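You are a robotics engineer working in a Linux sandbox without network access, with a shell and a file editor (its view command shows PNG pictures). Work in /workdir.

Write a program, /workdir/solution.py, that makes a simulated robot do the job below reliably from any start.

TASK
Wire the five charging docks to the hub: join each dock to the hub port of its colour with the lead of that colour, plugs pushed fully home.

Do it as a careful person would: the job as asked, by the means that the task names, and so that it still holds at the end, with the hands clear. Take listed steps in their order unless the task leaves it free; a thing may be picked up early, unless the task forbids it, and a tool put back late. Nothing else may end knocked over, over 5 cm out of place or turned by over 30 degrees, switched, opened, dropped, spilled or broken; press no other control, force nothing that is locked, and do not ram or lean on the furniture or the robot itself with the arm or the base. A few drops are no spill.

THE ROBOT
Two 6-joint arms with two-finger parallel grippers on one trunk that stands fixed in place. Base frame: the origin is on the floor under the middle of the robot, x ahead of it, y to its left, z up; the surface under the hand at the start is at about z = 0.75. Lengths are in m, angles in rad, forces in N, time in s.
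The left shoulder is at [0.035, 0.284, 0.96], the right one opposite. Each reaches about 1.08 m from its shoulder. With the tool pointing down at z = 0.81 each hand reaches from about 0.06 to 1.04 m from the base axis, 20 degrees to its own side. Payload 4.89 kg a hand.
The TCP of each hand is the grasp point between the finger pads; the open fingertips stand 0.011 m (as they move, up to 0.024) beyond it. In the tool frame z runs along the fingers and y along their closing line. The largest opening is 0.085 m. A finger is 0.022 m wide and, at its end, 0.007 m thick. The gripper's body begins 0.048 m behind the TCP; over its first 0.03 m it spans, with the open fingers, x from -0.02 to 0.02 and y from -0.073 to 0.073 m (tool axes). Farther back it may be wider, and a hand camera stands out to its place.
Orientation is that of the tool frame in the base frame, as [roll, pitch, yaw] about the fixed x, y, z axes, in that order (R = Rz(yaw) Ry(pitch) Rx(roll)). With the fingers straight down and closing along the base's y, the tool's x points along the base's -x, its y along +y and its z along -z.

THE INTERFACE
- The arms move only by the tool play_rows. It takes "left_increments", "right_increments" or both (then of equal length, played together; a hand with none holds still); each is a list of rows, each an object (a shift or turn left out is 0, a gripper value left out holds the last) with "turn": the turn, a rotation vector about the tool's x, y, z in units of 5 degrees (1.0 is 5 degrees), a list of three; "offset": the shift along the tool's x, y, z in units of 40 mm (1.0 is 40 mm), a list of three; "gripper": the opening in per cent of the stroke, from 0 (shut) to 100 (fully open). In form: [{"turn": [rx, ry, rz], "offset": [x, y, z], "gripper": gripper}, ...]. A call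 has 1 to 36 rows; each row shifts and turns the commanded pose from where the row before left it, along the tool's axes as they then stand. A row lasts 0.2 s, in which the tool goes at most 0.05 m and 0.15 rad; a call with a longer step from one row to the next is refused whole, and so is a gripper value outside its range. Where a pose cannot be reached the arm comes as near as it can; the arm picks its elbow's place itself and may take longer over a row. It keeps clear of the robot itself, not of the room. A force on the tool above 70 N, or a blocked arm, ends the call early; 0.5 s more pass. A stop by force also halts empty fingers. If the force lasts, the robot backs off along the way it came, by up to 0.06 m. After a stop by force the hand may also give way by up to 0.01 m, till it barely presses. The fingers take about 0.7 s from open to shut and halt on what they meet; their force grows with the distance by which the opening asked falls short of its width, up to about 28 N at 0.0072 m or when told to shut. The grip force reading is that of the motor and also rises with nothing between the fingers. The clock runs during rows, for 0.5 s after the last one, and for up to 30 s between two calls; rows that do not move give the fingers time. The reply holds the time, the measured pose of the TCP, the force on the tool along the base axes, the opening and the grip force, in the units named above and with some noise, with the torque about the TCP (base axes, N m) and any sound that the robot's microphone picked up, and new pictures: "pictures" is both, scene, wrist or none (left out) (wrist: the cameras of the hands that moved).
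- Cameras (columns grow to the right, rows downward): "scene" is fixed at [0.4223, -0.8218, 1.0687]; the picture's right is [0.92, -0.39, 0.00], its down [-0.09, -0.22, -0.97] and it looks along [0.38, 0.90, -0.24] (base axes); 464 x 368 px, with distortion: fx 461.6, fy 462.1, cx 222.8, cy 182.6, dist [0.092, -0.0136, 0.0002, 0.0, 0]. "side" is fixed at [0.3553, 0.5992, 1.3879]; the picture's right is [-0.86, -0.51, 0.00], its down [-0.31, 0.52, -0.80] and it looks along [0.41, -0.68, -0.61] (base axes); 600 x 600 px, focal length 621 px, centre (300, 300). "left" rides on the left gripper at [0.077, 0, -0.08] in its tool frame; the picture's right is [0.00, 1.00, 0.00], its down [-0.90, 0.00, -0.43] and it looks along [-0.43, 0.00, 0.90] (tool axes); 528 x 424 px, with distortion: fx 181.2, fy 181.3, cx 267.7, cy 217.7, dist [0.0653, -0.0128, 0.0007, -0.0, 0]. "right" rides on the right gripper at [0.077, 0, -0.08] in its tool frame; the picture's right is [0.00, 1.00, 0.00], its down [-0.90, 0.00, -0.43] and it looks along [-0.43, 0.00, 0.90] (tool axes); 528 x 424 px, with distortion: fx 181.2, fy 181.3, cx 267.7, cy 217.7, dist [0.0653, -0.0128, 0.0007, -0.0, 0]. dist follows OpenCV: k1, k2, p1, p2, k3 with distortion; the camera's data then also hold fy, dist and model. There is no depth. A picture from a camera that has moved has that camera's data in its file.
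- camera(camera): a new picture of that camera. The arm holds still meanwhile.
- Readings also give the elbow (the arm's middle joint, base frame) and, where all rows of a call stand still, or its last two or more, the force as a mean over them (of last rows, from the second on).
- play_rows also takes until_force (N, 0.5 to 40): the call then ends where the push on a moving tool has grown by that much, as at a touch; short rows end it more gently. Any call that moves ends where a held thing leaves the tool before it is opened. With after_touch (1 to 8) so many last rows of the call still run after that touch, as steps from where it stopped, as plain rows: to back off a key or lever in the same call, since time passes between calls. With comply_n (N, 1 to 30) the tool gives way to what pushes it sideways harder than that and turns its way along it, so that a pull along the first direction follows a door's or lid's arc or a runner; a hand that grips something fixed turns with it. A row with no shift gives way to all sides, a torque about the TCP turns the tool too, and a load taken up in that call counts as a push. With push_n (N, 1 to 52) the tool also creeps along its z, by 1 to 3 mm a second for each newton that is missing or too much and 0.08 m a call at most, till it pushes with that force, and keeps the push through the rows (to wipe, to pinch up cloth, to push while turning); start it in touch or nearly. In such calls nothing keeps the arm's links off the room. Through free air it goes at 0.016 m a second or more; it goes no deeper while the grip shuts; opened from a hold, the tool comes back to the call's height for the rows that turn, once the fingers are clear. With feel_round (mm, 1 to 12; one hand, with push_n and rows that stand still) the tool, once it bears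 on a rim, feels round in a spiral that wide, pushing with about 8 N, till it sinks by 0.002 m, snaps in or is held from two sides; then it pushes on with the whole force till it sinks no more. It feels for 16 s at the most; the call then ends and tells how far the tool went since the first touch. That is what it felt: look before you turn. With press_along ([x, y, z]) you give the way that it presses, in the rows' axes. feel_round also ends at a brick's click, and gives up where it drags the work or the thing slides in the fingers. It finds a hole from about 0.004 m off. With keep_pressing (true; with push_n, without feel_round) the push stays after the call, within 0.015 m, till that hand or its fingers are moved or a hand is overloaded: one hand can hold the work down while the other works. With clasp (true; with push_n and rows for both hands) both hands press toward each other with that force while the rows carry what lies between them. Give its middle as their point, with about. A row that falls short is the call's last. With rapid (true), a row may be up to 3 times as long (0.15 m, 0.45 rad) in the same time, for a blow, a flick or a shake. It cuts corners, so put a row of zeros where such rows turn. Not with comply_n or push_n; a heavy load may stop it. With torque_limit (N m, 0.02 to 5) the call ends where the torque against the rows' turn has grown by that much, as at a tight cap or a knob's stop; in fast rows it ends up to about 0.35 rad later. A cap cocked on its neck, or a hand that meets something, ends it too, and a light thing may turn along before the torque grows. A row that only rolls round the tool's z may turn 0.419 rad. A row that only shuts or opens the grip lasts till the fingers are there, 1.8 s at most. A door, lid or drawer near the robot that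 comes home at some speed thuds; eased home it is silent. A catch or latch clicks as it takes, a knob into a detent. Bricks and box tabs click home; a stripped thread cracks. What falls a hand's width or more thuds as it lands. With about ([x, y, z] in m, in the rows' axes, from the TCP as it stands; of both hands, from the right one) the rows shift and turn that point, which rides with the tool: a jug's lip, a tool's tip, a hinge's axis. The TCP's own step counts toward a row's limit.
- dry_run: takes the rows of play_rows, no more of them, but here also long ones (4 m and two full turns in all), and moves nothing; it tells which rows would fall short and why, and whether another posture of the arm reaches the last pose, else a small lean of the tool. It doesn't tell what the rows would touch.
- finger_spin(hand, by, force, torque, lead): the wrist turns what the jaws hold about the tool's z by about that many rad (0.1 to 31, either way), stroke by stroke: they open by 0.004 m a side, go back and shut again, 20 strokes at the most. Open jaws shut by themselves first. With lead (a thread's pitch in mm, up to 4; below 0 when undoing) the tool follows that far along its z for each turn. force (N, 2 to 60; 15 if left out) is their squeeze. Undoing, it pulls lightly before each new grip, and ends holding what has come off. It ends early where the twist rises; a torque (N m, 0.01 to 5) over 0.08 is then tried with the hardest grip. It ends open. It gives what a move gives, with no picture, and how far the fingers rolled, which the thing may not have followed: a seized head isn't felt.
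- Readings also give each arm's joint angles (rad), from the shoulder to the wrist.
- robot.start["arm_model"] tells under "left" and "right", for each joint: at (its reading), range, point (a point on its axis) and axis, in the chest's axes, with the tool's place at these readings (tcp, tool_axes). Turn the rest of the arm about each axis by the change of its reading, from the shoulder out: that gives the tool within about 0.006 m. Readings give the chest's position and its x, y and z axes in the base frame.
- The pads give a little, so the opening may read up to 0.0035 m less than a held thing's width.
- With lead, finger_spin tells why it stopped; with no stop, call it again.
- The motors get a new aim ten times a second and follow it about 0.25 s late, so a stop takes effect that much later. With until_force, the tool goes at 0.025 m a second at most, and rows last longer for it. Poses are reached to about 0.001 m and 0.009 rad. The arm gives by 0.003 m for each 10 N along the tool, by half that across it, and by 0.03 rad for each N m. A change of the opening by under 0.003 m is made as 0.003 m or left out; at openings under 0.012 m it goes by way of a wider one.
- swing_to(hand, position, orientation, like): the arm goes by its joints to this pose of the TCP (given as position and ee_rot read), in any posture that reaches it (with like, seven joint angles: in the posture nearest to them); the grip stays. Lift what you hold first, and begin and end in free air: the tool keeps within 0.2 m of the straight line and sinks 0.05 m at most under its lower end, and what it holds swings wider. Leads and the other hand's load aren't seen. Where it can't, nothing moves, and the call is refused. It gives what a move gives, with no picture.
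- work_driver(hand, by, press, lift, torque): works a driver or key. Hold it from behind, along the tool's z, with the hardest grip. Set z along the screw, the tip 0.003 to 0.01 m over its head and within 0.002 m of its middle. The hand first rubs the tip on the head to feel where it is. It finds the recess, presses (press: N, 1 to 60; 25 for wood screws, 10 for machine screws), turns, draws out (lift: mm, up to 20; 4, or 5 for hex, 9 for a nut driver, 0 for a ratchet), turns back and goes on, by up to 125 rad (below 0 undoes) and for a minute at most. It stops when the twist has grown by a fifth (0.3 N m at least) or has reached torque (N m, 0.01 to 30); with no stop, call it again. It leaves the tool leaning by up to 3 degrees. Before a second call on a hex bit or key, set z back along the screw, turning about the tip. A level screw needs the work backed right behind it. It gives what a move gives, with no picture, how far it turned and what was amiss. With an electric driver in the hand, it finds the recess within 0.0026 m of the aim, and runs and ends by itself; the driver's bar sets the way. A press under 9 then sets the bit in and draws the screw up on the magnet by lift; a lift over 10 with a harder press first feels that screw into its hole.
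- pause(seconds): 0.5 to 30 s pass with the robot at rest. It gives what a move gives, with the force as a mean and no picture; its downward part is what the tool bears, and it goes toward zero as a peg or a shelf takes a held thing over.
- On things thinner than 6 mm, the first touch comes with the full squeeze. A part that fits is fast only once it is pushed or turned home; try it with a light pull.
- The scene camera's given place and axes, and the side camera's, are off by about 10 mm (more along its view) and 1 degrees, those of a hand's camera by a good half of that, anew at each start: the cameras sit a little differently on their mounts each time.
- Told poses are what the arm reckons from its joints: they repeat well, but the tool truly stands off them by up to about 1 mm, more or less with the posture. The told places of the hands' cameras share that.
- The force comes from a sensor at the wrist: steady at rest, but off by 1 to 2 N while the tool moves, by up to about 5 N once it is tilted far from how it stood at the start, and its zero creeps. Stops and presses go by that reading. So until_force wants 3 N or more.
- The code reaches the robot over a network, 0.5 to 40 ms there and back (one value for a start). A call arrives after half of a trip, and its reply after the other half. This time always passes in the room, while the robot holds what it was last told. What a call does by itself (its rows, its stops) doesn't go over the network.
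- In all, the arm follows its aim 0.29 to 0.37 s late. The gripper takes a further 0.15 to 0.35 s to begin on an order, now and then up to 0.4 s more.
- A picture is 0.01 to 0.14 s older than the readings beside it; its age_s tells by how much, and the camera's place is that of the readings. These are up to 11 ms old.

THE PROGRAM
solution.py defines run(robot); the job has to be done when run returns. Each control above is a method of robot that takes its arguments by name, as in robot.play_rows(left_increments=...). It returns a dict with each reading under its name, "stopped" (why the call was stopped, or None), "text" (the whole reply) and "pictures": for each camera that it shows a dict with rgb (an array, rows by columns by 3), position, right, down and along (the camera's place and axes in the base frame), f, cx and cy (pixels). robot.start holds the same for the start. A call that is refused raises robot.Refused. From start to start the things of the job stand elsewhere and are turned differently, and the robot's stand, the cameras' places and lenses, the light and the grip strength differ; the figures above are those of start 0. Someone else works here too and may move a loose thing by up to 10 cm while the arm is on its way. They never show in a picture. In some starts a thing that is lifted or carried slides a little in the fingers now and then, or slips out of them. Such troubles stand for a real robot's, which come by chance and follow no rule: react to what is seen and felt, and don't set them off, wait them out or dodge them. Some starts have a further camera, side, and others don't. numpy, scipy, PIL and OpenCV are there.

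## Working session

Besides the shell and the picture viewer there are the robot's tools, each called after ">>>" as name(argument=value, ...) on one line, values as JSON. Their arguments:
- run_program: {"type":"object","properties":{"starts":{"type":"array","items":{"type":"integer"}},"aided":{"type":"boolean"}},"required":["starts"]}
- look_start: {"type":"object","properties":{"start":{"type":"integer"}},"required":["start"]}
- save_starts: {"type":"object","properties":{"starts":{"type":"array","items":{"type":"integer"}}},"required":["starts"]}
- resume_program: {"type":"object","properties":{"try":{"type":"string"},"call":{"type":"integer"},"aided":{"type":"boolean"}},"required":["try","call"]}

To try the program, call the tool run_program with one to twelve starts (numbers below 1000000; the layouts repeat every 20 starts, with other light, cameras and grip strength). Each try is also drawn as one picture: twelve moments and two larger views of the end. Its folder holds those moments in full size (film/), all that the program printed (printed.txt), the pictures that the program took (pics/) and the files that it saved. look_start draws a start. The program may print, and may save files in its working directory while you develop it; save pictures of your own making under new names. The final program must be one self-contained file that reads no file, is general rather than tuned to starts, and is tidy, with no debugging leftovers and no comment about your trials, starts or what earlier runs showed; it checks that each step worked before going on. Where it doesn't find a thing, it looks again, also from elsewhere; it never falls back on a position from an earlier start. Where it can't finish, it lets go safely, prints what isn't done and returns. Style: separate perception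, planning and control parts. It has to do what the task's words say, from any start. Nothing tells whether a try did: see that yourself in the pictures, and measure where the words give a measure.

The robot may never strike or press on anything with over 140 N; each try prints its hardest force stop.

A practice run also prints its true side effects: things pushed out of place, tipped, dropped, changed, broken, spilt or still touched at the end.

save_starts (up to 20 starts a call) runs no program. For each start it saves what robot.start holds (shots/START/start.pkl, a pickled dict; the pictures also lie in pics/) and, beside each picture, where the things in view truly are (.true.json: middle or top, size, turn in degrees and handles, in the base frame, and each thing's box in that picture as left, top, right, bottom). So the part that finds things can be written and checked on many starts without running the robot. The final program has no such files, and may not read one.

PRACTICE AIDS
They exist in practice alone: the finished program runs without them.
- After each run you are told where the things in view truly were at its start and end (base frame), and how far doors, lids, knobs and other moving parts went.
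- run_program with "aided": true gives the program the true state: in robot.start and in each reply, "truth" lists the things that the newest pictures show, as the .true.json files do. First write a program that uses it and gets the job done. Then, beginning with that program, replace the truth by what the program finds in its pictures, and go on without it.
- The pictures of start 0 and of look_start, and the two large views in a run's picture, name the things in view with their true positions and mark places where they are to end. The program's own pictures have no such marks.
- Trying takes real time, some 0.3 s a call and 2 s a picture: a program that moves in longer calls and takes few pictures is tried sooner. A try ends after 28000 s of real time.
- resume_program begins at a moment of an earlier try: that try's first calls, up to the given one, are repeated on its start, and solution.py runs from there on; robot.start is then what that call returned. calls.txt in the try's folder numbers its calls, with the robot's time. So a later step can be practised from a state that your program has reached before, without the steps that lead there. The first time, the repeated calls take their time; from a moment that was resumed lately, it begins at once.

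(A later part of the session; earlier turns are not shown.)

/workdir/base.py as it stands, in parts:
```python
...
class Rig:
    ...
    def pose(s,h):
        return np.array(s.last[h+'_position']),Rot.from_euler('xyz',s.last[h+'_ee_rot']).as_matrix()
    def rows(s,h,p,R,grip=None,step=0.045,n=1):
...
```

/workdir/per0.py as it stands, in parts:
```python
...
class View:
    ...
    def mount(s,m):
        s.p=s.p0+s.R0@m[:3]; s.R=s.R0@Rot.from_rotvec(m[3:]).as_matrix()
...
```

```bash
mkdir -p /workdir/src; cd /workdir/src; cat > a_head.py <<'E'
"""Wires five charging docks to a hub with the leads of their colours.

Perception: the hand cameras find the ports (which also calibrates the camera
mounts), the plugs and the cords.  Planning: picks the next plug, the hand, the
way in between the cords and, where one hand cannot reach both plug and port,
a place to hand the plug over.  Control: moves the arms and checks each step.
"""
from dataclasses import dataclass

import cv2
import numpy as np
from scipy import ndimage
from scipy.optimize import least_squares
from scipy.spatial.transform import Rotation

HANDS = ("left", "right")
SIDE = {"left": 1.0, "right": -1.0}
HUES = {"red": (-25, 11), "orange": (11, 38), "yellow": (38, 75),
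        "green": (90, 175), "blue": (195, 255)}
COLOURS = tuple(HUES)
KINDS = ("wide", "small")              # wide plugs go to the hub, small ones to the docks

# The parts.  A plug's frame sits in the front face of its body, x pointing out of the tip.
BODY_LENGTH, BODY_HEIGHT, BODY_ROUNDING = 0.0257, 0.0082, 0.0015
BODY_WIDTH = {"wide": 0.0165, "small": 0.0130}
TIP_LENGTH = {"wide": 0.009, "small": 0.007}
SLEEVE_END, SLEEVE_RADII, CORD_RADIUS = 0.035, (0.0043, 0.00275), 0.0022
CORD_LENGTH = 0.40
SLOT_HEIGHT, PLATE_HALF, HOUSING_HEIGHT = 0.038, 0.017, 0.062
ROUGH_TABLE_HEIGHT = 0.75

# The gripper.
STROKE, FINGER_REACH, FINGER_HALF_WIDTH, FINGER_THICKNESS = 0.085, 0.0236, 0.011, 0.007
FINGERS_DOWN = np.diag([-1.0, 1.0, -1.0])


def turn(yaw=0.0, pitch=0.0, roll=0.0):
    return Rotation.from_euler("xyz", [roll, pitch, yaw]).as_matrix()


def grid(*axes):
    """All combinations of the given values, one per row."""
    return np.stack(np.meshgrid(*axes, indexing="ij"), -1).reshape(-1, len(axes))


class Pose:
    """A rigid frame: origin p and axes R (as columns)."""

    def __init__(self, p, R=np.eye(3)):
        self.p, self.R = np.array(p, float), np.array(R, float)

    def __matmul__(self, other):
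        return Pose(self.apply(other.p), self.R @ other.R)

    def inverse(self):
        return Pose(-self.R.T @ self.p, self.R.T)

    def apply(self, points):
        return np.asarray(points) @ self.R.T + self.p

    def local(self, points):
        return (np.asarray(points) - self.p) @ self.R

    def slid(self, x=0.0, y=0.0, z=0.0):
        """Shifted along its own axes."""
        return Pose(self.apply([x, y, z]), self.R)

    def shifted(self, shift):
        return Pose(self.p + shift, self.R)

    def raised(self, height):
        return self.shifted([0.0, 0.0, height])

    @property
    def yaw(self):
        return float(np.arctan2(self.R[1, 0], self.R[0, 0]))

    @property
    def pitch(self):
        return float(-np.arcsin(np.clip(self.R[2, 0], -1, 1)))

    @property
    def roll(self):
        return float(np.arctan2(self.R[2, 1], self.R[2, 2]))


E
cat > b_perception.py <<'E'
# ======================================================================================
# Perception
# ======================================================================================

class View:
    """One picture of a hand camera: its geometry and its pixels sorted by colour."""

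    def __init__(self, picture, mount=np.zeros(6)):
        axes = np.column_stack([picture["right"], picture["down"], picture["along"]])
        self.told = Pose(picture["position"], Rotation.from_matrix(axes).as_matrix())
        self.focal = np.array([picture["f"], picture.get("fy", picture["f"])])
        self.centre = np.array([picture["cx"], picture["cy"]])
        self.distortion = np.array(picture.get("dist", np.zeros(5)), float)
        self.set_mount(mount)

        rgb = picture["rgb"].astype(np.float32)
        sample = rgb[::4, ::4].reshape(-1, 3)
        top = sample.max(axis=1)
        greys = sample[(top > 45) & (top < 235) & (np.ptp(sample, axis=1) < 0.35 * top)]
        if len(greys):
            rgb /= np.median(greys / greys.mean(axis=1, keepdims=True), axis=0)
        self.value, self.chroma = rgb.max(axis=2), np.ptp(rgb, axis=2)
        hue, saturation, value = cv2.split(
            cv2.cvtColor(cv2.GaussianBlur(rgb, (0, 0), 0.6), cv2.COLOR_RGB2HSV))
        self.hue = np.where(hue > 300, hue - 360, hue)
        vivid = (saturation > 0.40) & (saturation * value > 28)
        self.labels = np.zeros(hue.shape, np.uint8)
        for number, (low, high) in enumerate(HUES.values(), 1):
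            self.labels[vivid & (self.hue >= low) & (self.hue < high)] = number
        self._covers = {}

    def set_mount(self, mount):
        """Applies the camera's offset from its told place (shift and turn, own axes)."""
        self.pose = self.told @ Pose(mount[:3], Rotation.from_rotvec(mount[3:]).as_matrix())

    def mask(self, colour):
        return self.labels == COLOURS.index(colour) + 1

    def cover(self, colour):
        """How much of each pixel a thing of this colour covers, from 0 to 1."""
        if colour not in self._covers:
            low, high = HUES[colour]
            chroma = self.chroma * ((self.hue >= low - 3) & (self.hue < high + 3))
            inside = cv2.GaussianBlur(chroma * self.mask(colour), (0, 0), 0.8)
            full = np.maximum(cv2.dilate(inside, np.ones((5, 5))), 42)
            self._covers[colour] = np.clip((chroma / full - 0.2) / 0.6, 0, 1)
        return self._covers[colour]

    def project(self, points):
        q = self.pose.local(points)
        depth = np.maximum(q[..., 2], 1e-3)
        x, y = q[..., 0] / depth, q[..., 1] / depth
        r2 = np.minimum(x * x + y * y, 4.5)
        k1, k2, p1, p2, k3 = self.distortion
        k = 1 + r2 * (k1 + r2 * (k2 + r2 * k3))
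        return np.stack([x * k + 2 * p1 * x * y + p2 * (r2 + 2 * x * x),
                         y * k + p1 * (r2 + 2 * y * y) + 2 * p2 * x * y], -1) * self.focal + self.centre

    def hit(self, pixel, origin, normal):
        """Where the ray through a pixel meets a plane."""
        matrix = np.array([[self.focal[0], 0, self.centre[0]], [0, self.focal[1], self.centre[1]], [0, 0, 1]])
        x, y = cv2.undistortPoints(np.array([[pixel]], float), matrix, self.distortion).ravel()
        ray = self.pose.R @ [x, y, 1.0]
        return self.pose.p + ray * ((origin - self.pose.p) @ normal) / (ray @ normal)

    def scale(self, point):
        """Pixels per metre at a point."""
        step = self.pose.R[:, 0] * 1e-3
        return 1e3 * np.linalg.norm(self.project(point + step) - self.project(point))

    def in_frame(self, pixels):
        rows, columns = self.labels.shape
        return ((pixels[..., 0] >= 1) & (pixels[..., 0] < columns - 2)
                & (pixels[..., 1] >= 1) & (pixels[..., 1] < rows - 2))

    def unhidden(self, pixels):
        """Whether pixels lie in the frame and clear of the hand's own fingers."""
        x, y = np.moveaxis((pixels - self.centre) / self.focal, -1, 0)
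        return self.in_frame(pixels) & (y < np.where(np.abs(x) < 0.85, 0.12, 0.45))

    @staticmethod
    def sample(image, pixels):
        columns = np.clip(np.rint(pixels[..., 0]), 0, image.shape[1] - 1).astype(int)
        rows = np.clip(np.rint(pixels[..., 1]), 0, image.shape[0] - 1).astype(int)
        return image[rows, columns]


# ---- ports ---------------------------------------------------------------------------

@dataclass
class Sighting:
    """A port's slot in one picture."""
    view: View
    key: tuple          # colour and kind of plug that it takes
    pixel: np.ndarray


def find_slots(view):
    """Finds coloured plates with a dark slot; they are the hub's if what surrounds them is dark."""
    sightings = []
    for colour in COLOURS:
        blobs, _ = ndimage.label(view.mask(colour))
        for number, box in enumerate(ndimage.find_objects(blobs), 1):
            if any(s.start < 1 or s.stop >= n for s, n in zip(box, blobs.shape)):
                continue
            box = tuple(slice(max(s.start - 5, 0), s.stop + 5) for s in box)
            blob = blobs[box] == number
            plate = ndimage.binary_fill_holes(blob)
            if plate.sum() < 110 or blob.sum() < 0.72 * plate.sum():
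                continue
            outline = np.argwhere(plate).astype(np.int32)
            if plate.sum() < 0.88 * cv2.contourArea(cv2.convexHull(outline)):
                continue
            fading = 1 - view.chroma[box] / np.median(view.chroma[box][blob])
            spots, count = ndimage.label((fading > 0.4) & ndimage.binary_erosion(plate, iterations=2))
            if not count:
                continue
            spot = spots == 1 + np.argmax(np.bincount(spots.ravel())[1:])
            bright = np.median(view.value[box][blob])
            if spot.sum() < 5 or view.value[box][spot].min() > 0.8 * bright:
                continue
            near = ndimage.binary_dilation(spot, iterations=2) & plate
            middle = np.array(ndimage.center_of_mass(np.clip((fading - 0.15) / 0.6, 0, 1) * near))
            if np.linalg.norm(middle - outline.mean(axis=0)) > 0.14 * np.sqrt(plate.sum()):
                continue
            around = ndimage.binary_dilation(plate, iterations=3) & ~ndimage.binary_dilation(plate)
            grey = (view.value[box] - view.chroma[box])[around]
            kind = "small" if np.median(grey) > 0.5 * bright else "wide"
            sightings.append(Sighting(view, (colour, kind), middle[::-1] + [box[1].start, box[0].start]))
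    return sightings


def row_frame(points):
    """The frame of the row of ports: on the table under their line, x into the faces."""
    points = np.array(points)
    across = np.linalg.svd(points[:, :2] - points[:, :2].mean(axis=0))[2][0]
    across = across * np.sign(across[1])
    return Pose(points.mean(axis=0) - [0, 0, SLOT_HEIGHT], turn(yaw=np.arctan2(-across[0], across[1])))


def find_row(views):
    """The row's rough frame and its ports' rough places from distant views, or None."""
    level = np.array([0, 0, ROUGH_TABLE_HEIGHT + SLOT_HEIGHT])
    points = np.array([s.view.hit(s.pixel, level, np.array([0, 0, 1.0]))
                       for view in views for s in find_slots(view)]).reshape(-1, 3)
    best = points[:0]
    for a in points:
        for b in points[np.linalg.norm(points - a, axis=1) > 0.15]:
            on_line = points[np.abs(row_frame([a, b]).local(points)[:, 0]) < 0.02]
            best = max(best, on_line, key=len)
    return (row_frame(best), best) if len(best) >= 5 else None


def calibrate(sightings, row):
    """Solves for one camera's mount and the ports' places together; None if they do not agree."""
    guesses = {}
    for s in sightings:
        point = s.view.hit(s.pixel, row.p, row.R[:, 0])
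        if abs(row.local(point)[2] - SLOT_HEIGHT) < 0.035:
            guesses.setdefault(s.key, []).append((s, point))
    keys, used, start = list(guesses), [], []
    for key in keys:
        middle = sorted((point for _, point in guesses[key]), key=lambda p: p[1])[len(guesses[key]) // 2]
        used += [s for s, point in guesses[key] if np.linalg.norm(point - middle) < 0.04]
        start.append(middle)
    if len(keys) < 3 or len(used) < 14:
        return None
    views = {s.view for s in used}

    def residuals(x):
        for view in views:
            view.set_mount(x[:6])
        points = x[6:].reshape(-1, 3)
        off_line = row_frame(points).local(points)[:, [0, 2]] - [0, SLOT_HEIGHT]
        return np.concatenate([s.view.project(points[keys.index(s.key)]) - s.pixel for s in used]
                              + [off_line.ravel() * 400, x[:6] * 20])

    fit = least_squares(residuals, np.concatenate([np.zeros(6)] + start),
                        loss="soft_l1", f_scale=0.3, x_scale=0.01)
    errors = np.linalg.norm(residuals(fit.x)[:2 * len(used)].reshape(-1, 2), axis=1)
    if np.median(errors) > 0.6:
        return None
    agreeing = [s.key for s, error in zip(used, errors) if error < 1.0]
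    ports = {key: point for key, point in zip(keys, fit.x[6:].reshape(-1, 3)) if agreeing.count(key) >= 2}
    return fit.x[:6], ports


# ---- plugs ---------------------------------------------------------------------------

@dataclass
class Plug:
    colour: str
    kind: str
    pose: Pose
    width: float
    misfit: float       # root mean square difference between the model's outline and the pictures

    @property
    def key(self):
        return self.colour, self.kind

    @property
    def middle(self):
        return self.pose.apply([-BODY_LENGTH / 2, 0, 0])


BOX_CORNERS = grid([-1.0, 1.0], [-1.0, 1.0], [-1.0, 1.0])
GOOD_FIT = 0.21


def body_corners(pose, width):
    """The corners of the box that, grown by the rounding, is the plug's body."""
    half = np.array([BODY_LENGTH, width, BODY_HEIGHT]) / 2 - BODY_ROUNDING
    return pose.apply(BOX_CORNERS * half - [BODY_LENGTH / 2, 0, 0])


def outside_hull(corners, pixels):
    """How far pixels lie outside the convex hull of some picture points."""
    hull = corners[cv2.convexHull(corners.astype(np.float32), returnPoints=False)[:, 0]]
    edges = np.roll(hull, -1, axis=0) - hull
    normals = edges[:, ::-1] * [1, -1] / (np.linalg.norm(edges, axis=1, keepdims=True) + 1e-9)
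    return (pixels @ normals.T - (hull * normals).sum(axis=1)).max(axis=1)


def outside_plug(view, pose, width, scale, pixels):
    """How far pixels lie outside the outline of a plug's body, sleeve and first piece of cord."""
    axis = np.outer([-BODY_LENGTH, -SLEEVE_END, -SLEEVE_END - 0.015], [1, 0, 0])
    points = view.project(np.vstack([body_corners(pose, width), pose.apply(axis)]))
    distance = outside_hull(points[:8], pixels) - BODY_ROUNDING * scale
    for a, b, (first, last) in ((points[8], points[9], SLEEVE_RADII),
                                (points[9], points[10], (CORD_RADIUS, CORD_RADIUS))):
        share = np.clip((pixels - a) @ (b - a) / ((b - a) @ (b - a) + 1e-9), 0, 1)
        off_axis = np.linalg.norm(pixels - a - share[:, None] * (b - a), axis=1)
        distance = np.minimum(distance, off_axis - (first + (last - first) * share) * scale)
    return distance


def pixels_on_plug(view, colour, pose, width, margin, usable):
    """The pixels on and around a plug that tell about its outline, with their cover."""
    middle = pose.apply([-0.018, 0, 0])
    scale = view.scale(middle)
    span = np.arange(-int(0.032 * scale) - margin, int(0.032 * scale) + margin + 1)
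    pixels = grid(span, span) + np.rint(view.project(middle))
    pixels = pixels[outside_plug(view, pose, width, scale, pixels) < margin]
    cord = view.project(pose.apply([-SLEEVE_END - 0.015, 0, 0]))
    others = ndimage.binary_dilation((view.labels > 0) & ~view.mask(colour))
    keep = (usable(view, pixels) & ~view.sample(others, pixels)
            & (np.linalg.norm(pixels - cord, axis=1) > 0.008 * scale + margin / 2))
    return view, scale, pixels[keep], view.sample(view.cover(colour), pixels[keep])


def fit_plug(views, colour, pose, width, doubt, usable=View.unhidden, table=None, rounds=(6, 3)):
    """Fits the plug's model to pictures and returns its pose, width and misfit.

    doubt tells how far the given values may be off: x, y, z of the body's middle, roll, pitch,
    yaw (all in the plug's axes) and the width.  With table, the body rests at that height.
    """
    doubt = np.array(doubt, float)
    unit = np.minimum(doubt, [1e-3, 1e-3, 1e-3, 0.05, 0.05, 0.05, 1e-3])
    middle = pose.slid(x=-BODY_LENGTH / 2)

    def decode(x):
        change = x * unit
        moved = middle @ Pose(change[:3], Rotation.from_rotvec(change[3:6]).as_matrix())
        return moved.slid(x=BODY_LENGTH / 2), width + change[6]

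    def differences(x, patches, softness):
        trial, trial_width = decode(x)
        return np.concatenate([
            np.clip(0.5 - outside_plug(view, trial, trial_width, scale, pixels) / softness, 0, 1) - cover
            for view, scale, pixels, cover in patches])

    def residuals(x, patches, softness):
        priors = list(0.6 * x * unit / doubt)
        if table is not None:
            lowest = body_corners(*decode(x))[:, 2].min() - BODY_ROUNDING
            priors.append((lowest - table + 0.0002) / 0.0003)
        return np.concatenate([differences(x, patches, softness), priors])

    x = np.zeros(7)
    for margin in rounds:
        patches = [pixels_on_plug(view, colour, *decode(x), margin, usable) for view in views]
        patches = [patch for patch in patches if len(patch[2]) > 60]
        if not patches:
            return pose, width, np.inf
        softness = max(1.6, margin * 0.55)
        x = least_squares(residuals, x, args=(patches, softness), max_nfev=12, xtol=1e-2, ftol=1e-3).x
    return *decode(x), float(np.sqrt(np.mean(differences(x, patches, softness) ** 2)))


def fit_seated_plug(views, key, port):
    """How far a plug stands out of its port, or None if there is no plug in it."""
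    plate = port.apply(np.insert(grid([-1, 1], [-1, 1]) * PLATE_HALF, 0, 0, axis=1))

    def off_plate(view, pixels):
        return view.unhidden(pixels) & (outside_hull(view.project(plate), pixels) > 2)

    pose, _, misfit = fit_plug(views, key[0], port.slid(x=-0.001), BODY_WIDTH[key[1]],
                               (0.005, 0.001, 0.0002, 0.01, 0.01, 0.01, 1e-5), off_plate)
    gap = -port.local(pose.p)[0]
    return gap if misfit < 0.28 and -0.003 < gap < TIP_LENGTH[key[1]] else None


class Bench:
    """The table in front of the ports as several views show it: cords and loose plugs."""

    CELL = 0.002
    XS = np.arange(-0.33, -0.003, CELL)
    YS = np.arange(-0.62, 0.62, CELL)

    def __init__(self, views, row):
        self.views, self.row = views, row
        self.cells = grid(self.XS, self.YS, [0.0])
        self.shape = len(self.XS), len(self.YS)
        self.cords = self._carve()

    def _carve(self):
        """For each colour, the cells above which the views agree on something of that colour."""
        bits = [np.zeros(view.labels.shape, np.uint8) for view in self.views]
        for image, view in zip(bits, self.views):
            for number, colour in enumerate(COLOURS):
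                image |= ndimage.binary_dilation(view.mask(colour)).astype(np.uint8) << number
        found = np.zeros((len(COLOURS), len(self.cells)), bool)
        for height in np.arange(0.002, SLOT_HEIGHT + 0.008, 0.003):
            points = self.row.apply(self.cells + [0, 0, height])
            left = np.arange(len(points))
            seen, blank = np.zeros((2, len(points)), np.int8)
            votes = np.zeros(found.shape, np.int8)
            for image, view in zip(bits, self.views):
                pixels = view.project(points[left])
                visible = view.unhidden(pixels)
                colours = view.sample(image, pixels) * visible
                seen[left] += visible
                blank[left] += visible & (colours == 0)
                votes[:, left] += (colours >> np.arange(len(COLOURS), dtype=np.uint8)[:, None] & 1).astype(np.int8)
                left = left[blank[left] < 2]
            found |= (votes >= np.maximum(2, seen - 1)) & (blank <= (seen > 3))
        return {colour: layer.reshape(self.shape) for colour, layer in zip(COLOURS, found)}

    def lookup(self, layer, points):
        """The values of a map at points given in the base frame."""
        local = self.row.local(points)
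        i = np.clip(np.rint((local[..., 0] - self.XS[0]) / self.CELL), 0, self.shape[0] - 1).astype(int)
        j = np.clip(np.rint((local[..., 1] - self.YS[0]) / self.CELL), 0, self.shape[1] - 1).astype(int)
        return layer[i, j]

    def _share(self, colour, height):
        """For each cell at a height, the share of the views that show this colour there."""
        points = self.row.apply(self.cells + [0, 0, height])
        own, seen = np.zeros((2, len(points)))
        for view in self.views:
            pixels = view.project(points)
            visible, label = view.unhidden(pixels), view.sample(view.labels, pixels)
            own += visible * np.where(label == COLOURS.index(colour) + 1, 1.0, 0.3 * (label > 0))
            seen += visible
        return (own / np.maximum(seen, 2)).reshape(self.shape)

    def _best_match(self, share, place):
        """The level pose near a place at which a map looks most like a plug with its cord."""
        parts = ((grid(np.arange(-0.010, 0.011, 0.004), [-0.004, 0, 0.004], [0]), 1.0),
                 (grid(np.arange(-0.010, 0.011, 0.004), [-0.012, 0.012], [0]), -0.7),
                 (grid([-0.019, 0.018], [-0.007, 0.007], [0]), -0.4),
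                 (grid([0.017, 0.021], [-0.002, 0.002], [0]), -0.4),
                 (grid(np.arange(-0.032, -0.015, 0.004), [0], [0]), 0.4))
        offsets = np.arange(-0.008, 0.0081, 0.002)
        middles = place + grid(offsets, offsets, [0])
        best = -np.inf, None
        for yaw in np.radians(np.arange(-180, 180, 6)):
            axes = turn(yaw)
            scores = sum(weight * self.lookup(share, middles[:, None] + points @ axes.T).mean(axis=1)
                         for points, weight in parts)
            if scores.max() > best[0]:
                best = scores.max(), Pose(middles[scores.argmax()], axes).slid(x=BODY_LENGTH / 2)
        return best

    def _fit(self, colour, pose):
        """Fits a plug in the nearest views, lying flat or else on its side."""
        views = [view for view in self.views if view.unhidden(view.project(pose.p))]
        views = sorted(views, key=lambda view: np.linalg.norm(view.pose.p - pose.p))[:4]
        doubt = 0.02, 0.02, 0.004, 0.25, 0.2, 0.5, 0.002
        fits = [fit_plug(views, colour, pose, 0.0148, doubt)]
        if fits[0][2] > 0.13 or fits[0][1] < 0.012:
            upright = pose.raised(0.003) @ Pose([0, 0, 0], turn(roll=np.pi / 2))
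            fits.append(fit_plug(views, colour, upright, 0.0148, doubt))
        pose, width, misfit = min(fits, key=lambda fit: fit[2])
        return Plug(colour, "wide" if width > 0.0148 else "small", pose, width, misfit)

    def find_plugs(self, colour, kinds):
        """The loose plugs of a colour; kinds tells which of its two are not in their ports."""
        plugs = []
        for height in (0.005, 0.014, 0.024, 0.034):
            share = self._share(colour, height)
            density = ndimage.gaussian_filter(share, 0.004 / self.CELL)
            peaks = np.flatnonzero((density == ndimage.maximum_filter(density, 11)) & (density > 0.5))
            for peak in peaks[np.argsort(-density.ravel()[peaks])][:5]:
                place = self.row.apply(self.cells[peak] + [0, 0, height - 0.001])
                if any(np.linalg.norm(plug.middle - place) < 0.016 for plug in plugs):
                    continue
                score, pose = self._best_match(share, place)
                if score < 0.6:
                    continue
                plug = self._fit(colour, pose)
                x, _, z = self.row.local(plug.pose.p)
                in_port = x > -0.008 and abs(z - SLOT_HEIGHT) < 0.005
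                if (plug.misfit < GOOD_FIT and 0.0115 < plug.width < 0.0185 and not in_port
                        and all(np.linalg.norm(other.middle - plug.middle) > 0.008 for other in plugs)):
                    plugs.append(plug)
            if len(plugs) >= len(kinds):
                break
        plugs = sorted(sorted(plugs, key=lambda plug: plug.misfit)[:len(kinds)], key=lambda plug: -plug.width)
        if len(plugs) == len(kinds):
            for plug, kind in zip(plugs, kinds):
                plug.kind = kind
        return plugs


E
cd ..; cat > t3.py <<'E'
exec(open('src/a_head.py').read()+open('src/b_perception.py').read())
import pickle,time
np.set_printoptions(precision=1,suppress=True,linewidth=160)
for s in (0,2,8,13):
  L=pickle.load(open(f'runs/003_start{s}/log.pkl','rb'))
  V={h:[View(r['pictures'][h]) for t,r in L if t==h] for h in HANDS}
  far=[V[h][0] for h in HANDS]
  r=find_row(far); print(s,'row',None if r is None else (r[0].p*1e3,r[0].yaw,len(r[1])),[x.key for v in far for x in find_slots(v)])
  row=Pose([0.905,0,0.745])
  for h in HANDS:
    S=[x for v in V[h] for x in find_slots(v)]; t=time.time()
    m,P=calibrate(S,row); print(h,len(S),m*1e3,round(time.time()-t,1),' '.join(k[0][0]+k[1][0]+str(p*1e3) for k,p in P.items()))
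E
python3 t3.py
```

```text
0 row (array([901.5, -74.3, 750. ]), 0.003867529151855081, 13) [('red', 'wide'), ('orange', 'wide'), ('yellow', 'small'), ('green', 'wide'), ('blue', 'wide'), ('blue', 'small'), ('red', 'wide'), ('orange', 'wide'), ('orange', 'small'), ('yellow', 'wide'), ('green', 'wide'), ('green', 'small'), ('blue', 'small')]
left 37 [-1.6  2.8  9.   3.3 -2.3 -9.2] 0.3 rw[899.5 -44.9 787.7] ow[ 900.1 -125.6  787.3] ys[899.7 184.6 787.6] gw[ 900.1 -165.7  787.3] bw[900.1 -85.7 787.4] bs[899.6  94.7 787.6] yw[899.9  -5.4 787.4] rs[899.8 274.6 787.6]
right 42 [-6.3 -5.1  3.4 -5.7 -3.4  4.2] 0.3 rw[899.4 -46.1 787. ] ow[ 899.4 -125.9  787. ] os[ 899.3 -355.2  787.1] yw[899.8  -5.9 786.8] gw[ 899.4 -165.8  787. ] gs[ 899.4 -265.6  786.8] bs[899.9  94.4 786.7] bw[899.4 -85.9 787. ]
2 row (array([901.7, -13.9, 750. ]), 0.002058382677401825, 7) [('red', 'wide'), ('orange', 'wide'), ('yellow', 'small'), ('green', 'wide'), ('blue', 'wide'), ('blue', 'small'), ('yellow', 'wide')]
left 39 [-2.2 -2.7 -8.1  5.8 -4.3  1.9] 0.2 rw[899.4 -44.5 788.7] ow[ 899.6 -124.3  788.9] ys[899.8 185.3 788.4] gw[ 899.6 -164.4  788.7] bw[899.5 -84.4 788.9] bs[899.6  95.2 788.6] yw[899.7  -4.7 788.7] rs[899.6 275.  788.6]
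right 34 [-2.   8.6  2.4  4.8 -1.2 -1.4] 0.3 ow[ 899.4 -125.1  789.5] gs[ 900.1 -264.6  788.6] gw[ 899.9 -164.6  789.1] bw[899.5 -85.1 789.3] rw[900.1 -44.4 789.1] os[ 899.8 -353.7  789. ]
8 row (array([898.2, -46.3, 750. ]), 0.00893082287416023, 14) [('red', 'wide'), ('red', 'small'), ('orange', 'wide'), ('yellow', 'small'), ('green', 'wide'), ('blue', 'small'), ('blue', 'wide'), ('red', 'wide'), ('orange', 'wide'), ('orange', 'small'), ('yellow', 'wide'), ('green', 'wide'), ('green', 'small'), ('blue', 'small')]
left 40 [-3.   1.1 -5.3 -3.6 -2.7  7.9] 0.3 rw[899.4 -44.9 788. ] rs[899.9 275.1 787.9] ow[ 899.5 -124.9  788. ] ys[899.5 184.8 788.3] gw[ 899.4 -164.9  788. ] bs[899.6  94.8 788.1] bw[899.3 -84.8 788.2] yw[899.5  -5.  788.2]
right 42 [ -1.3  -0.   -1.2   1.  -10.3   3.3] 0.4 rw[899.9 -44.9 788.1] ow[ 900.  -124.9  788.1] os[ 899.7 -354.3  788.2] yw[900.1  -4.9 788.2] gw[ 899.9 -164.9  788.2] gs[ 900.1 -264.8  787.9] bs[900.1  95.9 787.9] bw[899.9 -84.9 788.2]
13 row (array([902. , -31.8, 750. ]), -0.01888636962386872, 12) [('red', 'wide'), ('red', 'small'), ('orange', 'wide'), ('yellow', 'small'), ('green', 'wide'), ('blue', 'wide'), ('blue', 'small'), ('orange', 'wide'), ('yellow', 'wide'), ('green', 'wide'), ('green', 'small'), ('blue', 'small')]
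left 37 [ 4.6 -3.6 -0.4  5.1  1.1 -3.3] 0.3 rw[899.8 -44.7 788.8] rs[900.  274.7 788.7] ow[ 899.8 -124.3  788.8] ys[900.  184.8 788.6] gw[ 899.8 -164.3  788.9] bw[899.7 -84.4 788.9] bs[900.1  94.9 788.7] yw[900.   -4.8 788.7]
right 38 [ 2.1  6.1  4.2  0.7  1.8 -9.8] 0.3 ow[ 899.5 -125.   788.3] yw[900.2  -3.9 788. ] gw[ 899.7 -165.   787.9] gs[ 899.8 -264.7  787.8] bw[899.6 -85.1 788.1] rw[899.7 -44.6 788.1] os[ 899.7 -354.2  788. ]
```

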